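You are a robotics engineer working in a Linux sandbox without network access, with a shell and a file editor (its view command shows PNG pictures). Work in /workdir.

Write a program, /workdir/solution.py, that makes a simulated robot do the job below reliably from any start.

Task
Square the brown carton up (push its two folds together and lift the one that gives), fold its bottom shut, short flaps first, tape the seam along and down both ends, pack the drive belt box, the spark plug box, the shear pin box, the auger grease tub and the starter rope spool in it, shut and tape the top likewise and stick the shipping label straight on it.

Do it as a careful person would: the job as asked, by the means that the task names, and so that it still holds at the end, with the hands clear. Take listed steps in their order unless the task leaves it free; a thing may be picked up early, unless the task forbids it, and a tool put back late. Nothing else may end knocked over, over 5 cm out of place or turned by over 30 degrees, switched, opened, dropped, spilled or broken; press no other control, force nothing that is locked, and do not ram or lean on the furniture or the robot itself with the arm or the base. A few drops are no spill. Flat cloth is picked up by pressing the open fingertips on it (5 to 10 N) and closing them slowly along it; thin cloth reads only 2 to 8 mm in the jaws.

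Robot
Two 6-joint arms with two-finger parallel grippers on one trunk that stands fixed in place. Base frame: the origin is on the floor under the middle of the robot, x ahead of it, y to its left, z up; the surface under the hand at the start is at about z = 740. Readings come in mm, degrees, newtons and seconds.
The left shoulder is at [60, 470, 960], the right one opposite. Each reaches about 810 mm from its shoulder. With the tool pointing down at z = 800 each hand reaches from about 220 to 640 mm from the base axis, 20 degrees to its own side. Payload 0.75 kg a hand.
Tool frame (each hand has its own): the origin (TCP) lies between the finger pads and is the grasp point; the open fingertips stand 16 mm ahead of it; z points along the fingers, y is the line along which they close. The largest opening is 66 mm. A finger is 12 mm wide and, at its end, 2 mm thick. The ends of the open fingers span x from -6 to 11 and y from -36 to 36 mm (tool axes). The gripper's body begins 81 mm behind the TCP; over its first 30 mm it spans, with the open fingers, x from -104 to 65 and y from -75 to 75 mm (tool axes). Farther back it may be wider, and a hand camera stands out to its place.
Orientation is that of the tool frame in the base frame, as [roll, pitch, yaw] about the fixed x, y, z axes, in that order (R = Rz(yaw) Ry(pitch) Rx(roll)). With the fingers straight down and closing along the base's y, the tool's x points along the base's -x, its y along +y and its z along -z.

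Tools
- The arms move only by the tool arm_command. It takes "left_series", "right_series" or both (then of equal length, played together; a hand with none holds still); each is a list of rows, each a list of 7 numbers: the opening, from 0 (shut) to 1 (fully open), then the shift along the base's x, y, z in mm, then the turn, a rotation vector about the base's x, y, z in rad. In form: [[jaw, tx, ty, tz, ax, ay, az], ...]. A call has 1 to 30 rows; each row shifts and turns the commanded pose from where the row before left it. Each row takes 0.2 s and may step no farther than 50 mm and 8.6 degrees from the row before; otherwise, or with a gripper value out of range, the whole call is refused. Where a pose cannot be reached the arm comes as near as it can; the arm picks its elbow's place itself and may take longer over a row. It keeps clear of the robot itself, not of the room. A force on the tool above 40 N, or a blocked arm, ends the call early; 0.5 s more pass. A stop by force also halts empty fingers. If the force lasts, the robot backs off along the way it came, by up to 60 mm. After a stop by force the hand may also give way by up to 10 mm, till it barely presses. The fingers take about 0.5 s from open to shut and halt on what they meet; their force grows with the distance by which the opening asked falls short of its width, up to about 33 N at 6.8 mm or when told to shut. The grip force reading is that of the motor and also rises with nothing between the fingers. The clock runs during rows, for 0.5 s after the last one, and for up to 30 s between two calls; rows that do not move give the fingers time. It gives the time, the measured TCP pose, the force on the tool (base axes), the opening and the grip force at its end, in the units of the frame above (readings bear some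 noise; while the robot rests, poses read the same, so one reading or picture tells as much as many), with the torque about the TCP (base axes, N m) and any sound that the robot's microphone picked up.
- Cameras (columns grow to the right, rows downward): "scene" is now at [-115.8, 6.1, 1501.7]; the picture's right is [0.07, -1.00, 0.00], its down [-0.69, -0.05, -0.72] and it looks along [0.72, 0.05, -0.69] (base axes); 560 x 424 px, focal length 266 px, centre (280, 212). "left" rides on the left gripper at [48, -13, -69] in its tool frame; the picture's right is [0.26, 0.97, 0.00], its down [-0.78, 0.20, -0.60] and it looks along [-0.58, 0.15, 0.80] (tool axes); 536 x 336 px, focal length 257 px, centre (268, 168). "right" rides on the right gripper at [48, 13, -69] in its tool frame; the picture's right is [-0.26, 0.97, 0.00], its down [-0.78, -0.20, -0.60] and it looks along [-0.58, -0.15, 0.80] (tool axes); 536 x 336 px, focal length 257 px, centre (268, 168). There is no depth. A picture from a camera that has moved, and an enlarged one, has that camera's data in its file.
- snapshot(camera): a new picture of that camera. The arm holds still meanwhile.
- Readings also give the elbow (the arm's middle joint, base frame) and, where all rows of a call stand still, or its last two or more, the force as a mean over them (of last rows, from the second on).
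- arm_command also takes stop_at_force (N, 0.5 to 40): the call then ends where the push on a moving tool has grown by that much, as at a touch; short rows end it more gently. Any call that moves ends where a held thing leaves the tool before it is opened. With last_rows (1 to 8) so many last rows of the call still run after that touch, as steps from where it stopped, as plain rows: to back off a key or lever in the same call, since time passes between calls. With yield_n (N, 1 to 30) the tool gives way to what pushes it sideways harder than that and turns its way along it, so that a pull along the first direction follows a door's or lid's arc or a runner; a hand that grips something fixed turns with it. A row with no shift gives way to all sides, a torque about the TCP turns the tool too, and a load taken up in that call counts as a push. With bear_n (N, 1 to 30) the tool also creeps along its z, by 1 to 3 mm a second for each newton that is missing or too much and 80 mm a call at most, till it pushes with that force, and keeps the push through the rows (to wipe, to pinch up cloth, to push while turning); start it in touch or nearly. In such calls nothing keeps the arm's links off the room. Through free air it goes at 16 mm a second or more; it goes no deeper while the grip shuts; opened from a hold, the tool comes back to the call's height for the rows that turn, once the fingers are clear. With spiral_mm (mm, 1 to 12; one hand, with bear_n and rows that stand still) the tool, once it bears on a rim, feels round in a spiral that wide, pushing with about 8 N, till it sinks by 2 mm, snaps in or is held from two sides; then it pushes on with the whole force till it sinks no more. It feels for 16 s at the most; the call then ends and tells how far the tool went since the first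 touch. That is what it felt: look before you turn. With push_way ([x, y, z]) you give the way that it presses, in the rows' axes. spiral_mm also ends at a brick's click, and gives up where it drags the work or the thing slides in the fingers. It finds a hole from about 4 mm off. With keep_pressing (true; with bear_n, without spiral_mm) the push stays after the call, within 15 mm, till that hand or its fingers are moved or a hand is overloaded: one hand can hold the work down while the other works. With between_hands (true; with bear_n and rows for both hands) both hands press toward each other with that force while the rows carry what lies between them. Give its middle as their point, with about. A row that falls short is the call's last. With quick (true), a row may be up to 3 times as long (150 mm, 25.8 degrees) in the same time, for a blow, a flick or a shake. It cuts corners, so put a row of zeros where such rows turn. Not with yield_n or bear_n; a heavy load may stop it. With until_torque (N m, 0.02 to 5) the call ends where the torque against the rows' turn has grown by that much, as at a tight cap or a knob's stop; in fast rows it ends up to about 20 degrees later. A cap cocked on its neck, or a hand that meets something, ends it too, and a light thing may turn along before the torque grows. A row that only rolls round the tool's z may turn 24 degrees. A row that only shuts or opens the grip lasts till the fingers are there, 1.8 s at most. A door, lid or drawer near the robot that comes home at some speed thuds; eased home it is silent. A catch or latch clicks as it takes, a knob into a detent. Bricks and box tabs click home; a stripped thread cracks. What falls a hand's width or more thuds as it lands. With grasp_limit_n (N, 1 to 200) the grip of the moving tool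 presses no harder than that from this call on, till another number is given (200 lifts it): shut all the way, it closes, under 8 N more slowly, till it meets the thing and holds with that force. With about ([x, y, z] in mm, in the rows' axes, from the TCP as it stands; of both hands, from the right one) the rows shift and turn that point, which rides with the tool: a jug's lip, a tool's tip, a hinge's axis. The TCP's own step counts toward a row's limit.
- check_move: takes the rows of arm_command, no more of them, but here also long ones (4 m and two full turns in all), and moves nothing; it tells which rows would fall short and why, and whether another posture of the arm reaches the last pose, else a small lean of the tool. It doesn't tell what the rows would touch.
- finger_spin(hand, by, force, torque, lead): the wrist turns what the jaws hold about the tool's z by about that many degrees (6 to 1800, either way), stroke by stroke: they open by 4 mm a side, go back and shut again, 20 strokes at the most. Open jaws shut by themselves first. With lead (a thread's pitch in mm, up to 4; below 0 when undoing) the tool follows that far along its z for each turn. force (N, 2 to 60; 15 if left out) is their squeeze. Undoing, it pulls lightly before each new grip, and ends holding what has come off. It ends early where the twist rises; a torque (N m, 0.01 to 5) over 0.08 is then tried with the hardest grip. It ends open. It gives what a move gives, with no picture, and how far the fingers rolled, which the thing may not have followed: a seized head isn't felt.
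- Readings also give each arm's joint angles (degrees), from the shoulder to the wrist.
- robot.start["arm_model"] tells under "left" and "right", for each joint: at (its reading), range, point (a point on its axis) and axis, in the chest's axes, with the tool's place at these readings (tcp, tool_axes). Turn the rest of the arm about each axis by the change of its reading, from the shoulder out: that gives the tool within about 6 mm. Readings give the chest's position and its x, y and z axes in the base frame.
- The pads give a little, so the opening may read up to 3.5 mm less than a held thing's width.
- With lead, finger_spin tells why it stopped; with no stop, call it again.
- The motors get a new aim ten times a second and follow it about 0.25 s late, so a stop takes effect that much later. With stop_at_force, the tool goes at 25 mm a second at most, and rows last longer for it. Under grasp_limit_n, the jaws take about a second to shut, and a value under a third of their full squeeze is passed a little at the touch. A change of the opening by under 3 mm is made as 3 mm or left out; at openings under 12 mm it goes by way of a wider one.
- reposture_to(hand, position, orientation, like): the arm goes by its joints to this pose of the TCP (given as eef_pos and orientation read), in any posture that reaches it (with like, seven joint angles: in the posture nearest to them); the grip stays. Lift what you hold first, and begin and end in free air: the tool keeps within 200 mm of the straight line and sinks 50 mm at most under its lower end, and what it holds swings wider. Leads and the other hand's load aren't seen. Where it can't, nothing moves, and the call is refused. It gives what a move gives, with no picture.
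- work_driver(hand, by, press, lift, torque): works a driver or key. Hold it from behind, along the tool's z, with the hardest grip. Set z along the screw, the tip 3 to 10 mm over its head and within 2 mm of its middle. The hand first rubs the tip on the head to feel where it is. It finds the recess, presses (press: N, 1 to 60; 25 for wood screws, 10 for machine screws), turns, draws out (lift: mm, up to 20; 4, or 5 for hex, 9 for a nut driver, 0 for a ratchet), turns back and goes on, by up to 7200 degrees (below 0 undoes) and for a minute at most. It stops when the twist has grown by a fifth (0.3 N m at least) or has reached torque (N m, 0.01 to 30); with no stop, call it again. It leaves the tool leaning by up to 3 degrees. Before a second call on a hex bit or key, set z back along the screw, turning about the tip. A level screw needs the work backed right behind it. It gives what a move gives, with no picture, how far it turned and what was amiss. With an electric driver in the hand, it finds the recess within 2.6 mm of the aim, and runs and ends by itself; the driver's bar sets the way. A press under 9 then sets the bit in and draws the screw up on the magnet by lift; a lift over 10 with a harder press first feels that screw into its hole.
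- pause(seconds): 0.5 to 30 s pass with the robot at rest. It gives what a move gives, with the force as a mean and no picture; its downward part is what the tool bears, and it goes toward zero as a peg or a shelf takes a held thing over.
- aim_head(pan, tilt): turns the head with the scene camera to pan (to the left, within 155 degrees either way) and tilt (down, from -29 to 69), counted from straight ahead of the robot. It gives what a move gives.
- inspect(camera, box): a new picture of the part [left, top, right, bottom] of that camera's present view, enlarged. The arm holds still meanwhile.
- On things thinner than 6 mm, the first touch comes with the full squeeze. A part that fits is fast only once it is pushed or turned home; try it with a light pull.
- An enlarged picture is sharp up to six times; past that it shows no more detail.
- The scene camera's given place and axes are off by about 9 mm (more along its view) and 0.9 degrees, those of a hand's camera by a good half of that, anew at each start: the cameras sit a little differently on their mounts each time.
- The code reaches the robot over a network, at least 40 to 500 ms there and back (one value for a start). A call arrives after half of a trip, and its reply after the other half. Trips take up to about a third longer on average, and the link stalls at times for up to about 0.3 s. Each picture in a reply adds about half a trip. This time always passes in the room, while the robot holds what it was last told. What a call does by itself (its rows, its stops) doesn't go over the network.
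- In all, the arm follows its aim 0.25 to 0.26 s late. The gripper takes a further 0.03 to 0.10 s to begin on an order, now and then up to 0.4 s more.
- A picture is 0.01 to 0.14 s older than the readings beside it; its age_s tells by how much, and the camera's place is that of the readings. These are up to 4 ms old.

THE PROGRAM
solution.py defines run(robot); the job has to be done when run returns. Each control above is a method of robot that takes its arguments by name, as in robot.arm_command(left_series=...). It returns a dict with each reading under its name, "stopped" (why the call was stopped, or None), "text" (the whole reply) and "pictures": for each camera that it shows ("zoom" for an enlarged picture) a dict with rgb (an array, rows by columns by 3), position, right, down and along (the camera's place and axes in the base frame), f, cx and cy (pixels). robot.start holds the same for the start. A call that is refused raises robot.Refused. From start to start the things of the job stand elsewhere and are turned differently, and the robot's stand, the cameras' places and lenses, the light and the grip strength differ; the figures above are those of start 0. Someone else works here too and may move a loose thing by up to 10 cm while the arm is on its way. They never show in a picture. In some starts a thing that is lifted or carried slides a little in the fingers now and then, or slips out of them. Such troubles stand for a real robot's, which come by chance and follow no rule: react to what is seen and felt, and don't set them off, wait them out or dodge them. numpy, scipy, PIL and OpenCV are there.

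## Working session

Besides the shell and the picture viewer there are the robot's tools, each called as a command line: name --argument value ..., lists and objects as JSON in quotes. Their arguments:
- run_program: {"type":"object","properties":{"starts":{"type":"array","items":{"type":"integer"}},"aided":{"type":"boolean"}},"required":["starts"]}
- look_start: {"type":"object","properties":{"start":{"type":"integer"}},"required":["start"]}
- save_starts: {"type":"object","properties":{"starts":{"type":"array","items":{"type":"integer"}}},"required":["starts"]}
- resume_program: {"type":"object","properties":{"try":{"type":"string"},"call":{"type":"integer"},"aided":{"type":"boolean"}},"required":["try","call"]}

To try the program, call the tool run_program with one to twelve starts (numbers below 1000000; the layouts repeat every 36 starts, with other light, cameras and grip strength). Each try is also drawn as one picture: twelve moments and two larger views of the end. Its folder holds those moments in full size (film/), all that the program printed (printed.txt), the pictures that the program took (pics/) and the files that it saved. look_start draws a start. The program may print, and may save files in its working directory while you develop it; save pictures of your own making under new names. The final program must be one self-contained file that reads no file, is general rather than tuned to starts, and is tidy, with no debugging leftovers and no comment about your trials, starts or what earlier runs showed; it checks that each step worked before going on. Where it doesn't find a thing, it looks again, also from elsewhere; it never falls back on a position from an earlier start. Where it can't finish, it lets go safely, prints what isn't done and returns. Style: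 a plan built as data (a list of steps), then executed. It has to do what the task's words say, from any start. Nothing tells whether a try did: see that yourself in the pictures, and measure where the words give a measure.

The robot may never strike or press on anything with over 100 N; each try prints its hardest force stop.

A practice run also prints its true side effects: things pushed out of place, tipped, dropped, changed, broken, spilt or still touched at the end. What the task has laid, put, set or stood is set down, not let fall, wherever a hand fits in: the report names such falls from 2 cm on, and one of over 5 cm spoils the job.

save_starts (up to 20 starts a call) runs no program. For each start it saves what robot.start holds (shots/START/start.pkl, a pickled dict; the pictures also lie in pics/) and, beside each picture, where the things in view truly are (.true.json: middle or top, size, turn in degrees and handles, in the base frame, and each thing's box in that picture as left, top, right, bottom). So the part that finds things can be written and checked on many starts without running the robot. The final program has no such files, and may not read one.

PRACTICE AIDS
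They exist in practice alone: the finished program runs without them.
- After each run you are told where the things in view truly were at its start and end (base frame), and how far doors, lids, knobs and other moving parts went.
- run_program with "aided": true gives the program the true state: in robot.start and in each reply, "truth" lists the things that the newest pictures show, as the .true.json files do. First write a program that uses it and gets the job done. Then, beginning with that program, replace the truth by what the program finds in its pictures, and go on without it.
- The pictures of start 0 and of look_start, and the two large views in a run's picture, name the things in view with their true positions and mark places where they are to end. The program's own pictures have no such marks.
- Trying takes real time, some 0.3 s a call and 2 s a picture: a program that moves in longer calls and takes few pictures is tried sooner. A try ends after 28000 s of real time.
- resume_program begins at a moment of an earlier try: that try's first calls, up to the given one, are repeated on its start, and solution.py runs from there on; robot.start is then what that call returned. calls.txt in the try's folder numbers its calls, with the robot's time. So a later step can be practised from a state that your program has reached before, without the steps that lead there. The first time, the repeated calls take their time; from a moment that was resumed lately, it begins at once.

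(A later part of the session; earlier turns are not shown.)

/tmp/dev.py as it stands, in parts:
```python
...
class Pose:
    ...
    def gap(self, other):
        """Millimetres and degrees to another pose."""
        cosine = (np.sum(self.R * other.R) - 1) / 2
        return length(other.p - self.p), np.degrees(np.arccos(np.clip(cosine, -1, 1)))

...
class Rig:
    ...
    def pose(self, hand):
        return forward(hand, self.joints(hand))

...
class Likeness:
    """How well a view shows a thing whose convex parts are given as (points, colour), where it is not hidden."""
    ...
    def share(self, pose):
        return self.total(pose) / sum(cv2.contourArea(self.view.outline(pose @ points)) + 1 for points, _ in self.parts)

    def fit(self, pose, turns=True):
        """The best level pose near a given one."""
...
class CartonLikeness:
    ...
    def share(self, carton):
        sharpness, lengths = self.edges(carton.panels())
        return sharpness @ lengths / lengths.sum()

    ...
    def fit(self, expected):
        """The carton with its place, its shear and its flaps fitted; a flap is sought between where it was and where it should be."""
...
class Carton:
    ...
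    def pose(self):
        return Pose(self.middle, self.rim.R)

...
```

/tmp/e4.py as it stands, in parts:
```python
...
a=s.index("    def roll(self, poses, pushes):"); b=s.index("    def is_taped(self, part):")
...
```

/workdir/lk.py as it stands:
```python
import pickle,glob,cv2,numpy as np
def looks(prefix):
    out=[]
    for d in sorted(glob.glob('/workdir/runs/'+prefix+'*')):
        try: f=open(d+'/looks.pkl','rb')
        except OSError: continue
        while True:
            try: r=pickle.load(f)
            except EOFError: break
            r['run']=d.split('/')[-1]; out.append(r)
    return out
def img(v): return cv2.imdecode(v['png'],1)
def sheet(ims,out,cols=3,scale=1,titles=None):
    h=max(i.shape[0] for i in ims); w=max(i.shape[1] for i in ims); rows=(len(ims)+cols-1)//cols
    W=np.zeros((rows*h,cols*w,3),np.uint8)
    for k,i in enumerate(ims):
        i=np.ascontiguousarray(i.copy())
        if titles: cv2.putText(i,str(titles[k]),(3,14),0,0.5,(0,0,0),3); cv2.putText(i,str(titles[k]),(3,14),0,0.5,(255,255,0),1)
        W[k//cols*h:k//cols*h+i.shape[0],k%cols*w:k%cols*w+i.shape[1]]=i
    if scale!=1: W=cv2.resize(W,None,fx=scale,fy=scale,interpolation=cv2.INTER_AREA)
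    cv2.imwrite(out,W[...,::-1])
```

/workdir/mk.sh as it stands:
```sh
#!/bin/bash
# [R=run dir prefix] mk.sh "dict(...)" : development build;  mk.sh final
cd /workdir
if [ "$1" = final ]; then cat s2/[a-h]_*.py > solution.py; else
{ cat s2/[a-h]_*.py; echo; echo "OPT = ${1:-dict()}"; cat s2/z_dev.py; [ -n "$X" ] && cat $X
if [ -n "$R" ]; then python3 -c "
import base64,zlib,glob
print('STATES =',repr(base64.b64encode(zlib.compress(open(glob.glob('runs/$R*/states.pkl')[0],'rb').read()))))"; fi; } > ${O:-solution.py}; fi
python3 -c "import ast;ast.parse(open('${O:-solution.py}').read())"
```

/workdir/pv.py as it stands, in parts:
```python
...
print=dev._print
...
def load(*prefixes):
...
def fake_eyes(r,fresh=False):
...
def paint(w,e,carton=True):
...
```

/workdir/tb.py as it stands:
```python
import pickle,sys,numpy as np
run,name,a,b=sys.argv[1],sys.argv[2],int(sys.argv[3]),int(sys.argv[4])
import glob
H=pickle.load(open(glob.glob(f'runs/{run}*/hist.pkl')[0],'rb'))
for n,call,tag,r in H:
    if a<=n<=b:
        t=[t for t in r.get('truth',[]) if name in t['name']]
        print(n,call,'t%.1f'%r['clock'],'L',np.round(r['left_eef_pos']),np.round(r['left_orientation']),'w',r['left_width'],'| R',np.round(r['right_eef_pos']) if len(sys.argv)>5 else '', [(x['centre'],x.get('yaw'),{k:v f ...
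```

```bash
cd /workdir; sed -i "s/'t%.1f'%r\['clock'\]/'t%.1f'%r.get('clock',0)/; s/    if a<=n<=b:/    if a<=n<=b and 'left_eef_pos' in r:/" tb.py; python3 tb.py 089_start37 'drive belt' 80 131 | cut -c1-220
```

```text
81 arm_command t135.8 L [618. 220. 845.] [166.  -3.  89.] w 66.0 | R  [([629.0, 228.0, 753.0], 94.0, {'tilt': 0, 'foot_top_z': [740.0, 766.0]})] 
82 arm_command t136.8 L [624. 226. 843.] [166.  -3.  90.] w 66.0 | R  [([629.0, 228.0, 753.0], 94.0, {'tilt': 0, 'foot_top_z': [740.0, 766.0]})] 
83 arm_command t137.9 L [621. 226. 844.] [166.  -3.  90.] w 66.0 | R  [([629.0, 228.0, 753.0], 94.0, {'tilt': 0, 'foot_top_z': [740.0, 766.0]})] 
85 arm_command t139.7 L [618. 225. 804.] [165.  -3.  89.] w 66.0 | R  [([646.0, 238.0, 753.0], 93.0, {'tilt': 0, 'foot_top_z': [740.0, 766.0]})] 
86 arm_command t140.7 L [621. 224. 804.] [166.  -3.  89.] w 66.0 | R  [([683.0, 258.0, 753.0], 92.0, {'tilt': 0, 'foot_top_z': [740.0, 766.0]})] 
87 arm_command t142.1 L [629. 223. 776.] [165.  -3.  89.] w 65.8 | R  [([685.0, 258.0, 753.0], 93.0, {'tilt': 0, 'foot_top_z': [740.0, 766.0]})] 
88 arm_command t144.0 L [631. 224. 772.] [165.  -3.  89.] w 0.0 | R  [([687.0, 258.0, 753.0], 93.0, {'tilt': 0, 'foot_top_z': [740.0, 766.0]})] 
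89 arm_command t146.0 L [630. 224. 769.] [165.  -3.  89.] w 66.0 | R  [([691.0, 259.0, 753.0], 95.0, {'tilt': 0, 'foot_top_z': [740.0, 766.0]})] 
90 arm_command t147.6 L [620. 222. 860.] [165.  -3.  89.] w 66.0 | R  [([691.0, 259.0, 753.0], 95.0, {'tilt': 0, 'foot_top_z': [740.0, 766.0]})] 
91 arm_command t150.6 L [ 362.  449. 1038.] [176.   6. 171.] w 66.0 | R  [([691.0, 259.0, 753.0], 95.0, {'tilt': 0, 'foot_top_z': [740.0, 766.0]})] 
96 arm_command t158.1 L [667. 270. 837.] [-155.  -14.  -98.] w 66.0 | R  [([691.0, 259.0, 753.0], 95.0, {'tilt': 0, 'foot_top_z': [740.0, 766.0]})] 
97 arm_command t159.0 L [673. 267. 841.] [-154.  -14.  -98.] w 66.0 | R  [([691.0, 259.0, 753.0], 95.0, {'tilt': 0, 'foot_top_z': [740.0, 766.0]})] 
99 arm_command t160.6 L [669. 267. 804.] [-155.  -14.  -98.] w 66.0 | R  [([691.0, 259.0, 753.0], 95.0, {'tilt': 0, 'foot_top_z': [740.0, 766.0]})] 
100 arm_command t161.5 L [669. 268. 801.] [-154.  -14.  -98.] w 66.0 | R  [([691.0, 259.0, 753.0], 95.0, {'tilt': 0, 'foot_top_z': [740.0, 766.0]})] 
101 arm_command t162.9 L [684. 257. 770.] [-154.  -14.  -98.] w 66.0 | R  [([691.0, 259.0, 753.0], 95.0, {'tilt': 0, 'foot_top_z': [740.0, 766.0]})] 
102 arm_command t164.8 L [687. 255. 776.] [-154.  -14.  -98.] w 0.0 | R  [([725.0, 258.0, 753.0], 95.0, {'tilt': 0, 'foot_top_z': [740.0, 766.0]})] 
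103 arm_command t166.8 L [686. 255. 774.] [-154.  -14.  -98.] w 66.0 | R  [([736.0, 258.0, 753.0], 94.0, {'tilt': 0, 'foot_top_z': [740.0, 766.0]})] 
104 arm_command t168.3 L [668. 274. 856.] [-154.  -14.  -97.] w 66.0 | R  [([735.0, 259.0, 753.0], 94.0, {'tilt': 0, 'foot_top_z': [740.0, 766.0]})] 
105 arm_command t171.9 L [ 356.  449. 1039.] [176.   6. 171.] w 66.0 | R  [([735.0, 259.0, 753.0], 94.0, {'tilt': 0, 'foot_top_z': [740.0, 766.0]})] 
110 arm_command t178.8 L [709. 276. 824.] [157.  44.  98.] w 66.0 | R  [([735.0, 259.0, 753.0], 94.0, {'tilt': 0, 'foot_top_z': [740.0, 766.0]})] 
112 arm_command t180.8 L [690. 304. 898.] [157.  44.  98.] w 66.0 | R  [([735.0, 259.0, 753.0], 94.0, {'tilt': 0, 'foot_top_z': [740.0, 766.0]})] 
113 arm_command t184.4 L [ 359.  449. 1040.] [176.   6. 170.] w 66.0 | R  [([735.0, 259.0, 753.0], 94.0, {'tilt': 0, 'foot_top_z': [740.0, 766.0]})] 
118 arm_command t191.6 L [711. 271. 834.] [-152.  -28.  -93.] w 66.0 | R  [([735.0, 259.0, 753.0], 94.0, {'tilt': 0, 'foot_top_z': [740.0, 766.0]})] 
119 arm_command t192.7 L [708. 276. 791.] [-151.  -28.  -94.] w 66.0 | R  [([735.0, 259.0, 753.0], 94.0, {'tilt': 0, 'foot_top_z': [740.0, 766.0]})] 
120 arm_command t193.7 L [707. 274. 791.] [-151.  -27.  -94.] w 66.0 | R  [([735.0, 259.0, 753.0], 94.0, {'tilt': 0, 'foot_top_z': [740.0, 766.0]})] 
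121 arm_command t194.7 L [710. 274. 797.] [-151.  -28.  -94.] w 66.0 | R  [([735.0, 259.0, 753.0], 94.0, {'tilt': 0, 'foot_top_z': [740.0, 766.0]})] 
122 arm_command t195.7 L [707. 274. 789.] [-151.  -28.  -93.] w 66.0 | R  [([735.0, 259.0, 753.0], 94.0, {'tilt': 0, 'foot_top_z': [740.0, 766.0]})] 
123 arm_command t197.0 L [726. 256. 772.] [-151.  -28.  -94.] w 66.0 | R  [([735.0, 259.0, 753.0], 94.0, {'tilt': 0, 'foot_top_z': [740.0, 766.0]})] 
124 arm_command t199.0 L [728. 254. 776.] [-150.  -28.  -94.] w 0.0 | R  [([763.0, 264.0, 753.0], 99.0, {'tilt': 0, 'foot_top_z': [740.0, 766.0]})] 
125 arm_command t200.9 L [727. 253. 774.] [-150.  -28.  -95.] w 66.0 | R  [([763.0, 264.0, 753.0], 99.0, {'tilt': 0, 'foot_top_z': [740.0, 766.0]})] 
126 arm_command t202.7 L [708. 281. 850.] [-151.  -27.  -94.] w 66.0 | R  [([761.0, 265.0, 753.0], 99.0, {'tilt': 0, 'foot_top_z': [740.0, 766.0]})] 
127 arm_command t206.7 L [ 358.  448. 1042.] [176.   6. 171.] w 66.0 | R  [([761.0, 265.0, 753.0], 99.0, {'tilt': 0, 'foot_top_z': [740.0, 766.0]})] 
```

```bash
cd /workdir; grep -n "PRINT" runs/089_start{38,40,83}/log.txt | cut -c1-200; grep -n -B3 -A1 "seems to have been" runs/089_start{40,83}/log.txt | cut -c1-200; grep -n -B12 -A12 "no good can be" runs/089_start38/log.txt | cut -c1-170
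```

```text
runs/089_start38/log.txt:89:PRINT Trouble as I make room for the carton: no good can be reached.
runs/089_start38/log.txt:253:PRINT Trouble as I tape the bottom from one end: the tape has not taken all along.
runs/089_start38/log.txt:310:PRINT Trouble as I tape the bottom from one end: the tape has not taken all along.
runs/089_start38/log.txt:362:PRINT Trouble as I tape the bottom from one end: the tape has not taken all along.
runs/089_start38/log.txt:403:PRINT Trouble as I tape the bottom from one end: a move ended early: stopped in row 1 (right hand): the arm was blocked; the commanded pose is now the measured one.
runs/089_start38/log.txt:407:PRINT Trouble as I draw back: a move ended early: stopped in row 4 (right hand): the force on the tool passed its limit at 40 N (the readings are from after the stop); the
runs/089_start38/log.txt:408:PRINT NOT DONE tape the bottom from one end
runs/089_start40/log.txt:84:PRINT Trouble as I make room for the carton: the drive belt box seems to have been moved.
runs/089_start40/log.txt:363:PRINT Trouble as I pack the spark plug box: the spark plug box seems to have been moved.
runs/089_start40/log.txt:614:PRINT ALL DONE
runs/089_start83/log.txt:350:PRINT Trouble as I pack the spark plug box: the spark plug box seems to have been moved.
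runs/089_start83/log.txt:602:PRINT ALL DONE
runs/089_start40/log.txt-81-   find #89 0.1s  q 0.77 -1.00 -1.00 starter rope spool 530 543 755 0 err -6 0 0 0 
runs/089_start40/log.txt-82-  #90 |l 593 100 820 e 0 -1 2 F -5 2 2 w66 || 305 -151 747 m90 t2 up0.00 fl [nan nan nan  0.] far [ 0.  0. nan  0.] 
runs/089_start40/log.txt-83-   check_place #91 0.1s STUCK Good drive belt box 598 83 753 106 err 0 3 0 0 
runs/089_start40/log.txt:84:PRINT Trouble as I make room for the carton: the drive belt box seems to have been moved.
runs/089_start40/log.txt-85-  #92 |l 583 134 891 e 0 1 -3 F 7 -3 -2 w66 || 305 -151 747 m90 t2 up0.00 fl [nan nan nan  0.] far [ 0.  0. -0.  0.] 
--
runs/089_start40/log.txt-360-   find #358 0.1s  q 0.89 spark plug box 304 543 752 18 err -4 0 0 0 
runs/089_start40/log.txt-361-  #359 |l 310 545 826 e 0 -1 1 F 2 0 2 w55 
runs/089_start40/log.txt-362-   check_place #360 0.1s STUCK Good spark plug box 304 543 752 18 err -4 0 0 0 
runs/089_start40/log.txt:363:PRINT Trouble as I pack the spark plug box: the spark plug box seems to have been moved.
runs/089_start40/log.txt-364-  #361 |l 319 550 913 e -2 1 -2 F 0 0 -3 w55 
--
runs/089_start83/log.txt-347-   find #347 0.1s  q 0.88 spark plug box 425 543 752 11 err 0 -2 0 0 
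runs/089_start83/log.txt-348-  #348 |l 432 545 827 e 1 0 2 F -6 -1 0 w55 || none 
runs/089_start83/log.txt-349-   check_place #349 0.1s STUCK Good spark plug box 425 543 752 11 err 0 -2 0 0 
runs/089_start83/log.txt:350:PRINT Trouble as I pack the spark plug box: the spark plug box seems to have been moved.
runs/089_start83/log.txt-351-  #350 |l 443 549 914 e 0 2 -1 F 0 -1 -3 w55 
77-  #89 |l 423 432 763 e -2 2 -2 F 0 0 0 w41 
78-  #90 |l 424 430 749 e -1 0 -1 F -1 0 5 w41 
79-  #91 |l 424 430 749 e 0 0 0 F -1 0 0 w52 
80-  #92 |l 429 430 810 e 4 0 0 F -1 -1 -4 w52 
81-  #93 |l 356 441 1022 e 0 -3 -2 F 0 0 -3 w52 || 286 10 746 m91 t2 up-0.00 fl [nan nan nan nan] far [ 0. nan nan nan] 
82-   find #96 0.3s  q -0.50 -1.00 0.94 tape gun 654 -448 769 15 err 5 0 0 -1 
83-   find #96 0.2s  q -1.00 1.01 1.00 label 518 -246 815 12 err 4 4 0 0 
84-   find #96 0.1s  q 0.96 -1.00 -1.00 drive belt box 423 545 753 11 err -7 4 0 0 
85-   find #96 0.1s  q 0.86 -1.00 -1.00 spark plug box 256 393 752 125 err -5 2 0 1 
86-   find #96 0.0s  q 0.89 -1.00 -1.00 shear pin box 425 429 754 -5 err -5 4 0 2 
87-   find #96 0.0s  q 0.76 -1.00 -1.00 auger grease tub 558 544 758 0 err -9 3 0 0 
88-   find #96 0.1s  q 0.38 0.80 0.83 starter rope spool 724 -777 755 0 err 230 -849 0 0 
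89:PRINT Trouble as I make room for the carton: no good can be reached.
90-   find_carton #99 3.6s  q 0.42 0.41 285 13 746 m91 t2 up0.00 fl [0. 0. 0. 0.] | expected 285 13 746 m91 t2 up0.00 fl [0. 0. 0. 0.] | true 286 10 746 m91 t2 up0.00 fl 
91-   find #102 0.3s  q -0.50 -1.00 0.93 tape gun 654 -448 769 15 err 5 -1 0 -1 
92-   find #102 0.2s  q -1.00 1.01 1.00 label 518 -245 815 13 err 4 5 0 1 
93-   find #102 0.1s  q 0.96 -1.00 -1.00 drive belt box 423 545 753 11 err -7 4 0 0 
94-   find #102 0.1s  q 0.86 -1.00 -1.00 spark plug box 256 394 752 126 err -5 3 0 2 
95-   find #102 0.0s  q 0.89 -1.00 -1.00 shear pin box 425 428 754 -5 err -5 3 0 2 
96-   find #102 0.1s  q 0.76 -1.00 -1.00 auger grease tub 558 544 758 0 err -9 3 0 0 
97-   find #102 0.1s  q 0.38 0.84 -1.00 starter rope spool 490 75 755 0 err -4 3 0 0 
98-  #103 |l 489 86 825 e -2 3 1 F -6 5 1 w66 || 285 10 746 m91 t2 up-0.00 fl [ 0.  0. nan nan] far [ 0.  0. -0.  0.] 
99-  #104 |l 491 83 824 e 0 -1 0 F -7 5 0 w66 
100-   check_place #105 0.1s  Good starter rope spool 490 75 755 0 err -4 3 0 0 
101-  #106 |l 492 88 784 e 0 3 0 F 2 -1 1 w66 || 285 10 746 m91 t2 up0.00 fl [ 0. nan nan nan] far [ 0.  0. -0.  0.] 
```

```bash
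cd /workdir; python3 tb.py 089_start40 'drive belt' 86 98 | cut -c1-170;  python3 tb.py 089_start40 'spark' 356 368 | cut -c1-170; python3 tb.py 089_start83 'spark' 345 356 | cut -c1-170; cat sh.py | head -50; cat s2/c_sight.py | sed -n 1,250p
```

```text
86 arm_command t143.7 L [ 360.  442. 1041.] [-179.    7.  176.] w 36.0 | R  [([598.0, 80.0, 753.0], 106.0, {'tilt': 0, 'foot_top_z': [740.0, 766.0]})] 
90 arm_command t150.3 L [592. 112. 830.] [180.  50. 108.] w 66.0 | R  [([598.0, 80.0, 753.0], 106.0, {'tilt': 0, 'foot_top_z': [740.0, 766.0]})] 
92 arm_command t152.1 L [582. 145. 901.] [180.  50. 108.] w 66.0 | R  [([598.0, 80.0, 753.0], 106.0, {'tilt': 0, 'foot_top_z': [740.0, 766.0]})] 
93 arm_command t155.8 L [ 359.  442. 1041.] [-180.    7.  176.] w 66.0 | R  [([598.0, 80.0, 753.0], 106.0, {'tilt': 0, 'foot_top_z': [740.0, 766.0]})] 
359 arm_command t733.4 L [318. 546. 840.] [ 180.  -13. -160.] w 55.2 | R  [([308.0, 543.0, 752.0], -162.0, {'tilt': 0, 'foot_top_z': [740.0, 764.0]})] 
361 arm_command t735.2 L [327. 551. 927.] [ 180.  -14. -160.] w 55.2 | R  [([308.0, 543.0, 752.0], -162.0, {'tilt': 0, 'foot_top_z': [740.0, 764.0]})] 
362 arm_command t736.9 L [ 360.  443. 1039.] [-180.    6.  176.] w 55.2 | R  [([308.0, 543.0, 752.0], -162.0, {'tilt': 0, 'foot_top_z': [740.0, 764.0]})] 
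368 arm_command t742.6 L [318. 544. 840.] [-180.  -14. -161.] w 55.2 | R  [([308.0, 543.0, 752.0], -162.0, {'tilt': 0, 'foot_top_z': [740.0, 764.0]})] 
348 arm_command t683.2 L [434. 550. 842.] [ 178.  -15. -174.] w 55.4 | R  [([425.0, 545.0, 752.0], 11.0, {'tilt': 0, 'foot_top_z': [740.0, 764.0]})] 
350 arm_command t684.7 L [445. 554. 930.] [ 177.  -15. -173.] w 55.4 | R  [([425.0, 545.0, 752.0], 11.0, {'tilt': 0, 'foot_top_z': [740.0, 764.0]})] 
351 arm_command t686.5 L [ 355.  450. 1039.] [176.   4. 171.] w 55.4 | R  [([425.0, 545.0, 752.0], 11.0, {'tilt': 0, 'foot_top_z': [740.0, 764.0]})] 
# sh.py run kind[,kind] [tag part] : contact sheet of recorded looks
from pv import *
L=[r for r in load(*sys.argv[1].split(',')) if r['kind'] in sys.argv[2].split(',') and (len(sys.argv)<4 or sys.argv[3] in r['tag']) and r['views']]
ims=[];tit=[]
for r in L:
    r2=dict(r,before=r['after']); e=fake_eyes(r2); w=e.V[-1]
    im=paint(w,e,r['kind'] in('find_carton','check_place')) if not os.environ.get('RAW') else w.rgb.copy()
    if r['kind']=='tape_lies':
        im=w.rgb.copy()
        for spots in TAPE_SPOTS[r['args'][0]]: dots(im,w.pixels(e.carton.rim@spots),(0,0,255))
    if r['kind']=='find_gun_in_hand':
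        for pts,_ in e.gun.parts: cv2.polylines(im,[np.int32(w.outline(e.rig.pose('right')@e.gun.grip.inv()@pts))],True,(0,255,0),1)
    ims.append(im); tit.append(f"{r['run']} #{r['views'][-1]['n']} {r['tag'][:18]} {r['result'] if isinstance(r['result'],(bool,np.bool_,str)) else ''}")
n=len(ims); cols=int(os.environ.get('C',3 if n<=9 else 4 if n<=16 else 5)); sheet(ims[:30],'/tmp/a.png',cols,min(1,3/cols),tit); print(n)


# ---------------------------------------------------------------- pictures

# Tests on a pixel's tones, which count from those of the bench's wood.
COLOURS = {'green': lambda light, rg, gb: (rg < -0.13) & (gb - rg > 0.15),
           'blue': lambda light, rg, gb: (rg < -0.14) & (gb < -0.38),
           'yellow': lambda light, rg, gb: (rg < 0.19) & (rg > -0.13) & (gb > 0.45),
           'red': lambda light, rg, gb: (rg > 0.35) & (gb < 0.3 * rg - 0.05),
           'orange': lambda light, rg, gb: (rg > 0.16) & (gb > 0.22),
           'warm': lambda light, rg, gb: rg > 0.17,
           'brown': lambda light, rg, gb: (rg - 0.3 * np.minimum(gb, 0.1) > 0.027) & (gb > -0.12),
           'grey': lambda light, rg, gb: (np.abs(rg + 0.1) < 0.13) & (gb < -0.12),
           'dark': lambda light, rg, gb: (rg < 0.1) & (gb < -0.08) & (light < -0.5),
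           'pale': lambda light, rg, gb: (np.abs(rg + 0.1) < 0.12) & (gb < -0.12) & (light > -0.45),
           'white': lambda light, rg, gb: (np.abs(rg + 0.1) < 0.12) & (gb < -0.12) & (light > -0.1)}


class View:
    """A picture with the place of its camera (columns of R: right, down, along)."""

    def __init__(self, picture, wood):
        self.rgb, self.wood, self.known = np.asarray(picture['rgb']), wood, {}
        self.f, self.middle = picture['f'], vec(picture['cx'], picture['cy']) - 0.5
        given = np.column_stack([picture['right'], picture['down'], picture['along']])
        self.place = self.given = Pose(picture['position'], Rotation.from_matrix(given).as_matrix())

    def pixels(self, points):
        d = (np.asarray(points, float) - self.place.p) @ self.place.R
        return self.middle + self.f * d[..., :2] / np.maximum(d[..., 2:], 1e-3)

    def rays(self, pixels):
        """Directions, in the camera's axes, through pixels."""
        flat = (np.asarray(pixels, float) - self.middle) / self.f
        return np.concatenate([flat, np.ones_like(flat[..., :1])], -1)

    def holds(self, pixels, margin=2):
        return np.all((pixels > margin) & (pixels < vec(*self.rgb.shape[1::-1]) - 1 - margin), -1)

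    @cached_property
    def tones(self):
        return blur(tones(self.rgb), 0.8) - np.float32(self.wood)

    @cached_property
    def contrast(self):
        """The squares and the product of how fast the tones change to the right and downward."""
        right, down = (cv2.Sobel(self.tones, -1, *order) * np.float32([1, 2, 2]) / 8 for order in ((1, 0), (0, 1)))
        return blur(np.stack([right * right, 2 * right * down, down * down], -1).sum(2), 1.2)

    def sharpness(self, pixels, along):
        """From -1 to 1, how plainly the picture has edges that run along some directions through some pixels."""
        (a, b), c = along.T, sample(self.contrast, pixels[None])[0].T
        over, on = np.sqrt(np.maximum(0, [c[0] * b * b - c[1] * a * b + c[2] * a * a, c[0] * a * a + c[1] * a * b + c[2] * b * b]))
        return (over - on) / (np.abs(over - on) + 0.02)

    def shows(self, colour):
        return COLOURS[colour](*np.moveaxis(self.tones, -1, 0))

    def patches(self, colour):
        """The contours of the patches of a colour, with the print on them."""
        mask = grown(grown(self.shows(colour), 1), -1).astype(np.uint8)
        return cv2.findContours(mask, cv2.RETR_EXTERNAL, cv2.CHAIN_APPROX_SIMPLE)[0]

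    def evidence(self, colour):
        """How much each pixel speaks for a thing of a colour; where it is dark, an arm may be in front of it."""
        if colour.startswith('not '):
            return -self.evidence(colour[4:])
        if colour not in self.known:
            evidence = np.where(self.shows('dark'), -0.3, -1).astype(np.float32)
            self.known[colour] = blur(cv2.drawContours(evidence, self.patches(colour), -1, 1, cv2.FILLED), 1.2)
        return self.known[colour]

    def outline(self, points):
        return cv2.convexHull(np.clip(self.pixels(points), -4000, 4000).astype(np.float32))[:, 0]

    def covered(self, outlines):
        mask = np.zeros(self.rgb.shape[:2], np.uint8)
        for outline in outlines:
            cv2.fillConvexPoly(mask, np.int32(16 * outline), 1, shift=4)
        return mask

    def total(self, evidence, outlines):
        mask = self.covered(outlines)
        return cv2.mean(evidence, mask)[0] * cv2.countNonZero(mask)

    def hidden(self, point, blocks):
        """The pixels at which some blocks are in front of a thing at a point."""
        def parted(block):
            near, far = block.pose.inv() @ [self.place.p, point]
            return np.any((near * np.sign(far) < block.half) & (np.abs(far) > block.half))

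        return self.covered([self.outline(block.corners()) for block in blocks if parted(block)])


def on_level(place, rays, z=TABLE):
    """Where rays from a camera meet a level plane."""
    d = rays @ place.R.T
    return place.p + d * ((z - place.p[2]) / np.minimum(d[..., 2:], -1e-3))


def nudged(place, change):
    """A camera's place after a small shift (mm) and turn (degrees) in its own axes."""
    return place @ Pose(change[:3], from_rotvec(np.radians(change[3:])))


def sample(image, pixels):
    pixels = np.asarray(pixels, np.float32)
    return cv2.remap(image, pixels[..., 0], pixels[..., 1], cv2.INTER_LINEAR, borderMode=cv2.BORDER_REPLICATE)


def blur(image, sigma):
    return cv2.GaussianBlur(image, (0, 0), sigma)


def grown(mask, radius):
    """A mask widened, or with a radius under zero narrowed, by so many pixels."""
    disc = cv2.getStructuringElement(cv2.MORPH_ELLIPSE, (2 * abs(radius) + 1,) * 2)
    return (cv2.dilate if radius > 0 else cv2.erode)(mask.astype(np.uint8), disc) > 0


def tones(rgb):
    """Log brightness, red against green and green against blue."""
    r, g, b = np.moveaxis(np.log(rgb.astype(np.float32) + 8), -1, 0)
    return np.stack([(r + g + b) / 3, r - g, g - b], -1)


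def climb(score, x, steps, halvings):
    """Improves some numbers, a step in one of them at a time, with ever finer steps; gives the score and the numbers."""
    x, best = np.array(x, float), score(x)
    for step in 0.5 ** np.arange(halvings + 1)[:, None] * steps:
        for _ in range(4):
            before = best
            for change in (*np.diag(step)[step > 0], *-np.diag(step)[step > 0]):
                while (new := score(x + change)) > best:
                    x, best = x + change, new
            if best == before:
                break
    return best, x


class Likeness:
    """How well a view shows a thing whose convex parts are given as (points, colour), where it is not hidden."""

    def __init__(self, view, parts, hidden=0):
        self.view, self.parts = view, [(points, view.evidence(colour) * (1 - hidden)) for points, colour in parts]

    def total(self, pose):
        return sum(self.view.total(evidence, [self.view.outline(pose @ points)]) for points, evidence in self.parts)

    def share(self, pose):
        return self.total(pose) / sum(cv2.contourArea(self.view.outline(pose @ points)) + 1 for points, _ in self.parts)

    def fit(self, pose, turns=True):
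        """The best level pose near a given one."""
        def moved(x):
            return pose @ level(*x[:2], 0, x[2])

        pose = moved(climb(lambda x: self.total(moved(x)), np.zeros(3), (8, 8, 8 * turns), 4)[1])
        return Sighting(self.share(pose), pose)


Sighting = namedtuple('Sighting', 'share pose')
NOTHING = Sighting(-1, None)


def best_of(sightings):
    return max(sightings, key=lambda sighting: sighting.share, default=NOTHING)


def search(view, parts, z, yaws, region, blocks):
    """Where in a region, at a height and not behind some blocks, a view shows a thing best; its first part is the one sought."""
    (key, colour), found = parts[0], []
    for patch in sorted(view.patches(colour), key=cv2.contourArea)[-25:]:
        pixel = np.mean(cv2.boxPoints(cv2.minAreaRect(patch)), axis=0)
        point = on_level(view.place, view.rays(pixel), z + key[:, 2].mean())
        starts = [level(*point, yaw) @ Pose(-key.mean(0)) for yaw in yaws]
        size = cv2.contourArea(patch) / max(cv2.contourArea(view.outline(start @ key)) + 1 for start in starts)
        line = np.linspace(point, view.place.p, 200)
        if region.distance(point) < 20 and 0.15 < size < 1.3 and all(b.distance(line).min() > 4 for b in blocks):
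            likeness = Likeness(view, parts, view.hidden(point, blocks))
            found.append(likeness.fit(max(starts, key=likeness.total), len(yaws) > 1))
    return best_of(found)


# Short pieces of the four edges of a panel that reaches from -1 to 1: the middle and the span of each.
EDGES = np.array([(t, 0, side, 1 / 7, 0, 0) for t in np.linspace(-13 / 14, 13 / 14, 14) for side in (-1, 1)]
                 + [(side, 0, t, 0, 0, 2 / 7) for t in np.linspace(-6 / 7, 6 / 7, 7) for side in (-1, 1)])


class CartonLikeness:
    """How well a view shows a carton: by its brown, which counts for little before some printed blocks, and by its edges."""

    def __init__(self, view, printed):
        doubtful = view.covered(view.outline(block.corners()) for block in printed)
        self.view, self.in_sight = view, 1 - np.float32(view.covered([view.outline(STAND.corners())]))
        self.brown = self.in_sight * np.minimum(view.evidence('brown'), 1 - 0.8 * np.float32(doubtful))

    def area(self, panels):
        return self.view.total(self.brown, [self.view.outline(panel.corners()) for panel in panels])

    def edges(self, panels):
        """The sharpness and the length of each piece of edge that is in sight; pieces that fall together share their length."""
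        view = self.view
        p, R, half = (np.array(v) for v in zip(*(([panel.pose.p], panel.pose.R, [panel.half]) for panel in panels)))
        points, spans = ((part * half @ R.transpose(0, 2, 1) + shift).reshape(-1, 3) for part, shift in ((EDGES[:, :3], p), (EDGES[:, 3:], 0)))
        own, eye = (points - p) @ R, (view.place.p - p) @ R
        way = own[..., 1:2] / (own[..., 1:2] - eye[..., 1:2])
        behind = (way[..., 0] > 0) & (np.abs(own[..., 1]) > 1) & (np.abs(own + way * (eye - own)) < half - 1)[..., ::2].all(-1)
        seen = ~behind.any(0) & view.holds(view.pixels(points)) & (sample(self.in_sight, view.pixels(points)[None])[0] > 0.5)
        if not seen.any():
            return np.zeros(1), np.ones(1)
        pixels = np.float32(view.pixels(points[seen]))
        spans = np.float32(view.pixels((points + spans)[seen])) - pixels
        along = spans / length(spans)[:, None]
        on, off = (np.abs(pixels @ axis.T - (pixels * axis).sum(1)) for axis in (along, along[:, ::-1] * np.float32([1, -1])))
        together = np.clip(1.5 - off / 5, 0, 1) * np.maximum(0, 1 - on / length(spans)) * (along @ along.T) ** 2
        return view.sharpness(pixels, along), length(spans) / together.sum(1)

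    def total(self, carton):
        panels = carton.panels()
        sharpness, lengths = self.edges(panels)
        return self.area(panels) + 20 * (sharpness - 0.35) @ lengths

    def share(self, carton):
        sharpness, lengths = self.edges(carton.panels())
        return sharpness @ lengths / lengths.sum()

    def place(self, carton, by_edges):
        """The carton, moved as a whole to where it fits best."""
        def score(x):
            moved = carton.changed(np.r_[x, np.zeros(5)])
            return self.total(moved) if by_edges else self.area(moved.panels())

        steps = vec(4, 4, 2) if by_edges else vec(24, 24, 12)
        return carton.changed(np.r_[climb(score, np.zeros(3), steps, 2)[1], np.zeros(5)])

    def fit(self, expected):
        """The carton with its place, its shear and its flaps fitted; a flap is sought between where it was and where it should be."""
        def score(x):
            return self.total(carton.changed(x)) - 10 * np.minimum(np.abs(x[4:]), 40).sum()

        def scanned(x, i, changes):
            return max((np.r_[x[:i], change, x[i + 1:]] for change in (x[i], *changes)), key=score)

        carton, x = self.place(self.place(expected, False), True), np.zeros(8)
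        loose = carton.loose_sides
        for halvings in (1, 2):
            x = scanned(x, 3, range(-24, 25, 4) if carton.shear > 10 else ())
            for side in loose:
                undone = expected.former[side] - expected.flaps[side]
```

```bash
cd /workdir; cat pv.py; cat vw.py; sed -n 250,400p s2/c_sight.py | grep -n "def bench" -A22
```

```text
# helpers to replay recorded looks
import sys,subprocess,os
os.environ['OMP_NUM_THREADS']='1'
subprocess.run('O=/tmp/dev.py ./mk.sh "dict()"',shell=True,cwd='/workdir')
sys.path.insert(0,'/tmp')
import dev
from dev import *
from lk import *
print=dev._print
def view(v):
    w=object.__new__(View); w.rgb=img(v); w.f=v['f']; w.middle=v['middle']; w.place=Pose(*v['place']); w.given=Pose(*v['given']); return w
def draw(im,w,pts,col=(255,0,0),closed=True):
    cv2.polylines(im,[np.round(w.pixels(pts)*8).astype(np.int32)],closed,col,1,cv2.LINE_AA,3)
def dots(im,px,col):
    for p in px: cv2.circle(im,tuple(np.round(p*8).astype(int)),8,col,-1,cv2.LINE_AA,3)
def _wood(w):
    px=w.pixels(CHART[::8,::8][MID_BENCH[::8,::8]]); px=px[w.holds(px)]
    if len(px)<100: return None
    c=sample(w.rgb,px[None])[0]; t=tones(c)
    ok=(c.max(-1)<252)&(t[:,2]>0.12)&(t[:,2]<0.5)&(t[:,1]<0.3)&(t[:,1]>-0.05)
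    if ok.sum()<100: return None
    ok&=t[:,0]>np.percentile(t[ok,0],85)-0.2
    return np.median(t[ok],0)
_view=view
def load(*prefixes):
    L=[r for p in prefixes for r in looks(p)]
    try: W=pickle.load(open('/tmp/woods.pkl','rb'))
    except OSError: W={}
    D={}
    for r in L:
        for v in r['views']:
            k=v['key']=(r['run'].split('_')[1],v['cam'].replace('whole','scene'))
            if k not in W and (k[1]!='scene' or r['kind']=='find_everything'):
                x=_wood(_view(v))
                if x is not None: D.setdefault(k,[]).append(x)
    W.update({k:np.median(v,0) for k,v in D.items()}); pickle.dump(W,open('/tmp/woods.pkl','wb'))
    for a,r in zip(L,L[1:]):
        if a['run']==r['run'] and 'turn' not in r['tag'] and a['after']['carton']: r['former']=a['after']['carton']['flaps'].copy()
    for r in L:
        for v in r['views']: v.setdefault('wood',W.get(v['key'],vec(5.15,0.1,0.23)))
    return L
def view(v):
    w=_view(v); w.wood=np.float32(v["wood"]); w.known={}; return w
def mosaic(views,whole,point,radius):
    """a zoom made up from recorded views of the scene camera"""
    size=vec(560,424); half=np.clip(whole.f*radius/((point-whole.place.p)@whole.place.R[:,2]),35,200)*size/size[1]
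    mid=np.clip(whole.pixels(point),half,size-half); k=280/half[0]
    w=object.__new__(View); w.f=whole.f*k; w.middle=(whole.middle-(mid-half)+.5)*k-.5; w.place=whole.place; w.given=whole.given; w.wood=whole.wood; w.known={}
    px=np.moveaxis(np.indices((560,424)),0,-1).transpose(1,0,2); pts=w.place@(w.rays(px)*1000)
    w.rgb=sample(whole.rgb,whole.pixels(pts))
    for v in views:
        p=v.pixels(pts); ok=v.holds(p); w.rgb[ok]=sample(blur(v.rgb,0.5*v.f/w.f),p)[ok]
    return w
class FakeRig:
    def __init__(s,r): s.arms=thaw(r['arms']); s.reply=r['reply']
    read_joints=Rig.read_joints; joints=Rig.joints; pose=Rig.pose; width=Rig.width
    def travel(s,*a): raise Stuck('fake')
def fake_eyes(r,fresh=False):
    e=object.__new__(Job); V=[view(v) for v in r['views']]; e.V=V
    e.rig=FakeRig(r); e.cameras=type('C',(),{})(); e.cameras.bench=Block(Pose([510,0,TABLE]),(560,1320,600)); e.goods=[Good(*g) for g in GOODS]; e.gun,e.feeder,e.leaflet=Gun(),Feeder(),Leaflet(); e.carton=None
    scene=[w for w,v in zip(V,r['views']) if v['cam']=='scene']; whole=[w for w,v in zip(V,r['views']) if v['cam']=='whole']; hand=[w for w,v in zip(V,r['views']) if v['cam'] in HANDS]
    e.cameras.from_hand=lambda h:hand[0]
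    if whole:
        e.cameras.whole=lambda:whole[0]; e.cameras.zoom=lambda p,rad:mosaic(scene[:8],whole[0],p,rad); e.cameras.overview=lambda:[e.cameras.zoom(vec(430,y,TABLE),230) for y in (400,0,-400)]
    else: e.cameras.zoom=lambda p,rad:scene[0]; e.cameras.overview=lambda:scene; e.cameras.whole=lambda:scene[0]
    if not fresh:
        B=thaw(r['before']); e.carton=B['carton']; e.carton.__dict__.setdefault('former',r.get('former',e.carton.flaps.copy()))
        for a,b in zip((*e.goods,e.gun,e.feeder,e.leaflet),(*B['goods'],B['gun'],B['feeder'],B['leaflet'])):
            if b: a.__dict__.update({k:v for k,v in b.__dict__.items() if k in('pose','grip','packed','taken_at')})
    return e
def paint(w,e,carton=True):
    im=w.rgb.copy()
    if e.carton and carton:
        for b in e.carton.panels(): draw(im,w,b.pose@(vec(1,0,1)*b.half*np.array([[1,0,1],[1,0,-1],[-1,0,-1],[-1,0,1]])),(0,255,255))
    for t in (*e.goods,e.gun,e.feeder,e.leaflet):
        if t.pose:
            for pts,_ in t.parts: cv2.polylines(im,[np.int32(w.outline(t.pose@pts))],True,(255,0,255),1)
    return im
from pv import *
L=[r for r in load(sys.argv[1]) if r['kind'] in sys.argv[2].split(',')]
ims=[];tit=[]
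for r in L:
    for v in r['views']: ims.append(cv2.resize(img(v),(560,424))); tit.append(f"{v['cam']} #{v['n']}")
a=int(sys.argv[3]) if len(sys.argv)>3 else 0; b=int(sys.argv[4]) if len(sys.argv)>4 else 12
print(len(ims))
sheet(ims[a:b],'/tmp/a.png',3,1,tit[a:b])
62:    def bench(self):
63-        """The room above the bench, as far as its wood is seen to reach."""
64-        middle, size, yaw = cv2.minAreaRect(np.float32(CHART[self.bare][:, :2]))
65-        return Block(level(*middle, TABLE, yaw), (*size, 600))
66-
67-    def swung(self, view, own, reach):
68-        """A camera's place, turned by up to so many degrees so that the grain it shows lies best on the pattern."""
69-        cells = np.argwhere(np.abs(own) > 0.25)
70-        cells = tuple(cells[np.random.default_rng(0).permutation(len(cells))[:1000]].T)
71-        rays = ((CHART[cells] - view.place.p) @ view.place.R).astype(np.float32)
72-        target, best = blur(self.pattern, 1.5), (0.0, view.place)
73-        across = np.arange(-reach, reach + 0.1, 0.6)
74-        for roll in np.arange(-reach, reach + 0.1, 1.2):
75-            turns = view.place.R @ from_rotvec(np.radians(grid(across, across, [roll])))
76-            d = rays @ turns.transpose(0, 2, 1).astype(np.float32)
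77-            hits = d[..., :2] * (np.float32(TABLE - view.place.p[2]) / d[..., 2:]) + (view.place.p - CORNER)[:2].astype(np.float32)
78-            scores = sample(target, hits[..., ::-1]) @ own[cells]
79-            if scores.max() > best[0]:
80-                best = scores.max(), Pose(view.place.p, turns[scores.argmax()])
81-        return best[1]
82-
83-    def matches(self, own, own_bare, reach, half=20):
84-        """Patches found in both patterns: their points in each, and weights that tell how sure each direction is."""
```

```bash
cd /workdir; cat > t8.py <<'EOF'
from pv import *
L=[r for r in load('089_start38') if r['kind']=='find_things' and r['views'] and r['views'][-1]['n']==96]
ims=[];tit=[]
for r in L:
    r2=dict(r,before=r['after']); e=fake_eyes(r2)
    for w in e.V: ims.append(paint(w,e,False)); tit.append('38')
for run,n in (('089_start40',91),('089_start40',360),('089_start83',349)):
    for r in load(run):
        if r['kind']=='check_place' and r['views'] and r['views'][-1]['n']==n:
            e=fake_eyes(r); w=e.V[-1]; ims.append(cv2.resize(paint(w,e,False),(560,424))); g=e.goods[r['args'][0][1]]
            s=Likeness(w,g.parts).fit(g.pose); print(run,n,s.share,g.pose.gap(s.pose),Likeness(w,g.parts).share(g.pose)); tit.append(run)
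sheet(ims,'/tmp/a.png',3,1,tit)
EOF
python3 t8.py; grep -n "calibrate #" runs/089*/log.txt | sed 's/.*bench/bench/' | cut -c1-40
```

```text
089_start40 91 0.22093611594564616 (np.float64(0.49999999999995187), np.float64(0.5000000000005914)) 0.2194124216001643
089_start40 360 0.4829220479419465 (np.float64(21.999999999999986), np.float64(0.0)) 0.2785057297015209
089_start83 349 0.36106701372593913 (np.float64(15.99999999999999), np.float64(0.9999999999999002)) 0.2673697449084939
bench 226 -762 798 602 wood [array([526.
bench 210 -760 790 728 wood [array([524.
bench 224 -760 790 644 wood [array([529.
bench 280 -760 790 750 wood [array([523.
```

View /tmp/a.png

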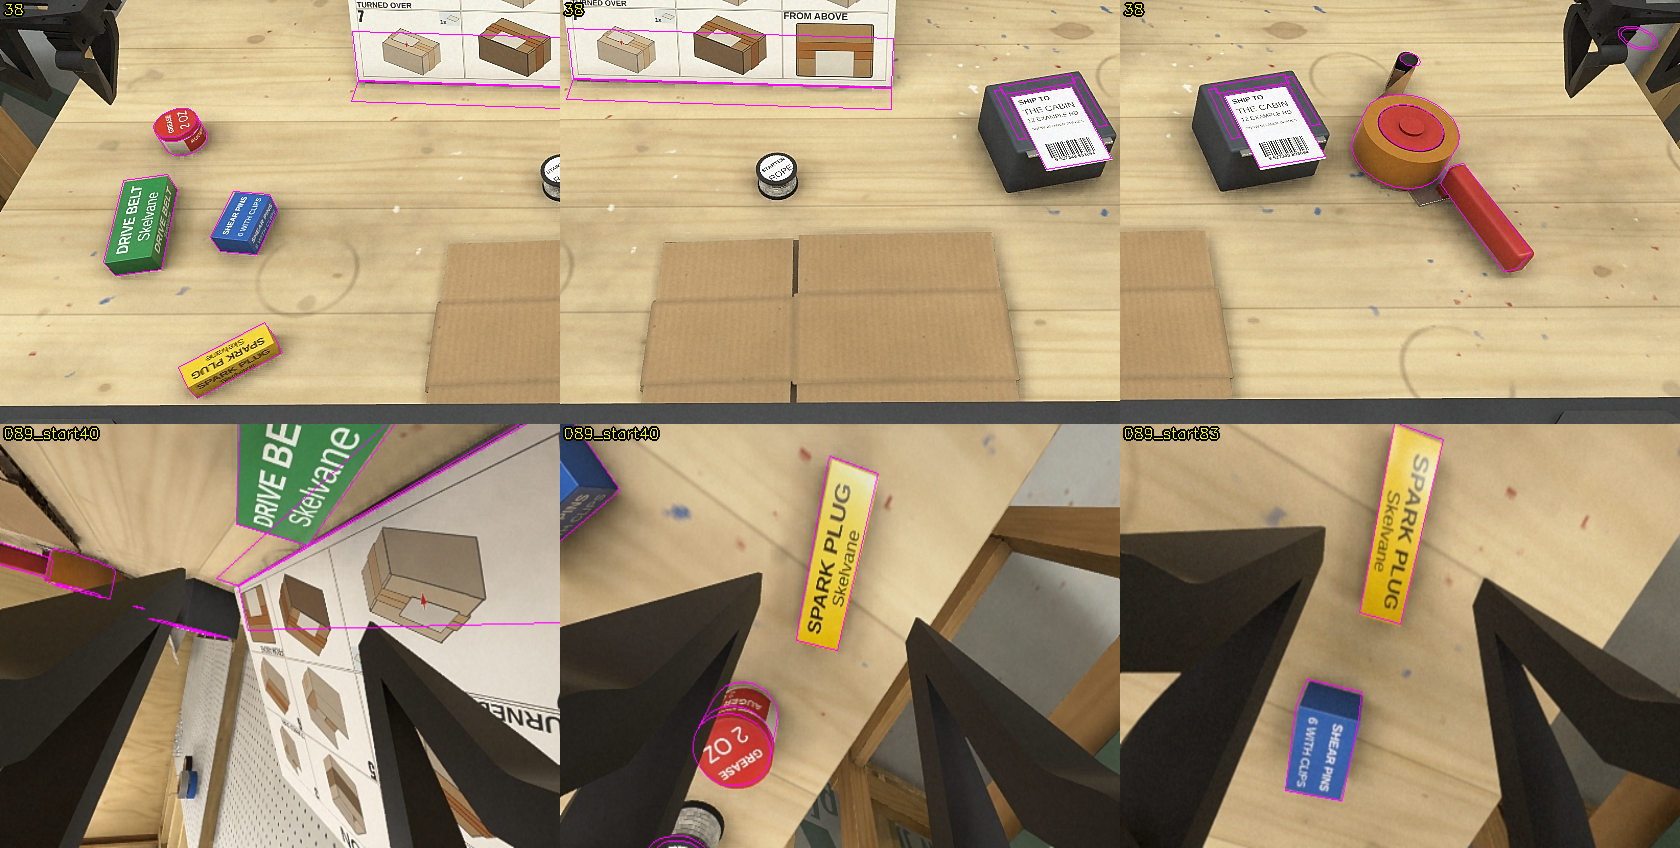

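```bash
cd /workdir; sed -n 218,256p runs/089_start38/log.txt | cut -c1-210; echo ....; sed -n 385,410p runs/089_start38/log.txt | cut -c1-210
```

```text
  #214 |r 454 -466 753 e -1 1 0 F 1 0 2 w50 
  #215 |r 454 -466 752 e -1 0 -1 F 3 0 12 w22 
  #217 |r 548 -441 919 e 1 1 1 F -8 -1 -6 w22 
  #219 |r 547 -442 999 e 1 -1 1 F 0 1 -7 w22 
  #220 |r 357 -443 1025 e 1 1 0 F 4 0 -1 w22 
   find_gun_in_hand #221 0.2s  [-207.    33.5   -9.4] droop 55 roller err 4 2 1
== 13 tape the bottom from one end #221 t403 real 869
   find_gun_in_hand #222 0.1s  [-207.    33.5   -9.4] droop 55 roller err 5 1 1
  #223 |l 320 125 1001 e 3 -4 -1 F -1 1 2 w66 || 350 92 917 m133 t87 up1.00 fl [nan 52. 89. 49.] far [-0. -1. nan nan] 
  #224 |l 314 132 996 e -3 3 -6 F 4 -5 1 w66 
  #225 |l 317 130 1001 e -1 1 0 F 0 -1 -3 w66 
   check_place #226 0.2s  Carton  
  #227 |l 319 127 930 e 2 -2 10 F -1 2 12 w66 || 348 90 917 m133 t87 up1.00 fl [92. 82. 90. 82.] far [-0. nan nan nan] 
  #228 |l 319 127 923 e 0 1 -6 F 4 -4 16 w66 || 348 91 917 m133 t87 up1.00 fl [92. 90. 90. 90.] far [-0. nan nan nan] 
  #229 |l 319 128 923 e 0 1 -7 F 6 -7 25 w66 
  #230 |r 599 -147 1023 e -2 -5 -1 F -12 -2 -6 w22 
  #231 |r 603 -141 1024 e 2 1 0 F -12 -3 -6 w22 
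   find_gun_in_hand #232 0.2s  [-207.8   33.5   -9.4] droop 55 roller err 1 5 -1
  #233 |r 602 -143 1024 e 1 0 0 F -12 -3 -6 w22 || 348 91 917 m133 t87 up1.00 fl [nan 90. 90. 90.] far [-0.  0. nan nan] 
  #234 |r 585 -126 947 e -2 2 -2 F 2 0 -2 w22 
  #235 |r 576 -117 952 e 0 0 2 F 16 -3 -6 w22 rip
  #236 |r 575 -113 962 e -2 4 0 F 5 -4 -8 w22 
  #237 |r 573 -113 980 e -3 4 -2 F 5 -5 -9 w22 
  #238 |r 567 -110 1037 e -1 -2 3 F 0 0 -6 w22 rip
  #239 |r 536 -68 1077 e 3 2 -1 F 1 1 -7 w22 
  #240 |r 523 -66 1061 e -6 0 -7 F 11 4 4 w22 rip
  #241 |r 477 -9 1084 e -5 2 -6 F -7 -6 -3 w22 rip, rip, rip
  #242 |r 436 38 1097 e -4 2 -6 F -3 -6 1 w22 rip, rip
  #243 |r 458 7 1127 e -1 -2 -4 F -6 -7 -10 w22 
  #244 |r 513 -50 1141 e 0 -1 4 F -1 -1 -4 w22 || 348 92 917 m133 t87 up1.00 fl [nan 90. 90. 90.] far [-0.  0. nan nan] snap
  #245 |r 361 -445 1025 e 4 0 0 F 5 1 -3 w22 || 348 92 917 m133 t87 up1.00 fl [nan 90. 90. 90.] far [-0. -0. nan nan] 
  #246 |l 317 128 995 e 0 -1 -6 F 1 1 -3 w66 || 347 93 917 m133 t87 up1.00 fl [nan 90. 90. 90.] far [-0. -0. nan nan] 
  #247 |l 358 447 1027 e 1 3 3 F 4 -1 0 w66 || 347 93 917 m133 t87 up1.00 fl [nan 90. 90. 90.] far [-0. nan nan  1.] 
   find_carton #248 1.4s  q 0.66 346 97 916 m134 t88 up1.00 fl [90. 87. 90. 87.] | expected 348 96 916 m133 t88 up1.00 fl [90. 90. 90. 90.] | true 347 93 917 m133 t87 up1.00 fl [92. 90. nan 90.]
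   tape_lies #249 0.1s  True
PRINT Trouble as I tape the bottom from one end: the tape has not taken all along.
   find_carton #250 0.9s  q 0.66 346 96 916 m134 t88 up1.00 fl [90. 86. 90. 86.] | expected 346 97 916 m134 t88 up1.00 fl [90. 87. 90. 87.] | true 347 93 917 m133 t87 up1.00 fl [92. 90. nan 90.]
  #251 |r 529 -445 989 e -4 0 0 F -8 -1 -8 w22 || 347 93 917 m133 t87 up1.00 fl [92. 90. nan 90.] far [-0. nan nan  1.] 
  #252 |r 469 -462 819 e 3 1 1 F 1 0 2 w22 
....
  #371 |r 457 -469 753 e -1 0 0 F 1 0 1 w50 
  #372 |r 457 -469 753 e 0 0 0 F 1 0 4 w22 
  #374 |r 551 -446 917 e 1 -1 0 F -8 -1 -6 w22 
  #376 |r 548 -442 999 e -2 2 1 F 0 -1 -8 w22 
  #377 |r 356 -446 1023 e 0 -2 -1 F 5 -1 -1 w22 
   find_gun_in_hand #378 0.1s  [-206.2   33.5   -9.4] droop 55 roller err 7 2 0
   find_gun_in_hand #379 0.1s  [-206.2   33.5   -9.4] droop 55 roller err 6 1 -1
  #380 |l 317 135 991 e 4 3 -11 F 0 0 2 w66 
  #381 |l 311 130 1003 e -2 -1 2 F 2 -1 -2 w66 || 346 96 917 m133 t87 up1.00 fl [nan 90. 90. 90.] far [-0. -0. nan nan] 
   check_place #382 0.2s  Carton  
  #383 |l 314 130 923 e 1 -2 4 F -2 0 9 w66 || 346 95 917 m133 t87 up1.00 fl [92. 90. 90. 90.] far [-0. nan nan nan] 
  #384 |l 314 130 923 e 0 0 0 F 0 -1 21 w66 || 347 96 917 m133 t87 up1.00 fl [92. 90. 90. 90.] far [-0. nan nan nan] 
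  #385 |l 314 130 923 e 0 1 -1 F 2 -5 30 w66 
  #386 |r 604 -134 1022 e 4 0 -1 F -10 -2 -6 w22 
  #387 |r 602 -134 1007 e 1 1 -16 F 21 5 -4 w22 
  #388 |r 601 -135 998 e 1 0 -25 F 31 8 -5 w22 
   !! clock: 703.4 stopped in row 1 (right hand): the arm was blocked; the commanded pose is now the measured one
  #389 |r 602 -135 995 e 1 -1 -27 F 5 2 -3 w22 
PRINT Trouble as I tape the bottom from one end: a move ended early: stopped in row 1 (right hand): the arm was blocked; the commanded pose is now the measured one.
  #390 |l 304 130 1040 e 6 -17 33 F 0 -1 -3 w66 || 347 96 917 m133 t87 up1.00 fl [92. 90. 90. 90.] far [nan nan nan nan] 
   !! clock: 706.2 stopped in row 4 (right hand): the force on the tool passed its limit at 40 N (the readings are from after the stop); the commanded pose is now the measured one
  #391 |l 337 180 1036 e -20 -264 12 F 0 0 0 w66 |r 587 -169 927 e 231 275 -97 F -11 -1 -3 w22 
PRINT Trouble as I draw back: a move ended early: stopped in row 4 (right hand): the force on the tool passed its limit at 40 N (the readings are from after the stop); the commanded pose is now the measured one
PRINT NOT DONE tape the bottom from one end
  #393 |r 540 -451 984 e 3 -3 -5 F 8 0 -3 w22 
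  #394 |r 469 -464 822 e 0 2 4 F 1 0 2 w22 
```

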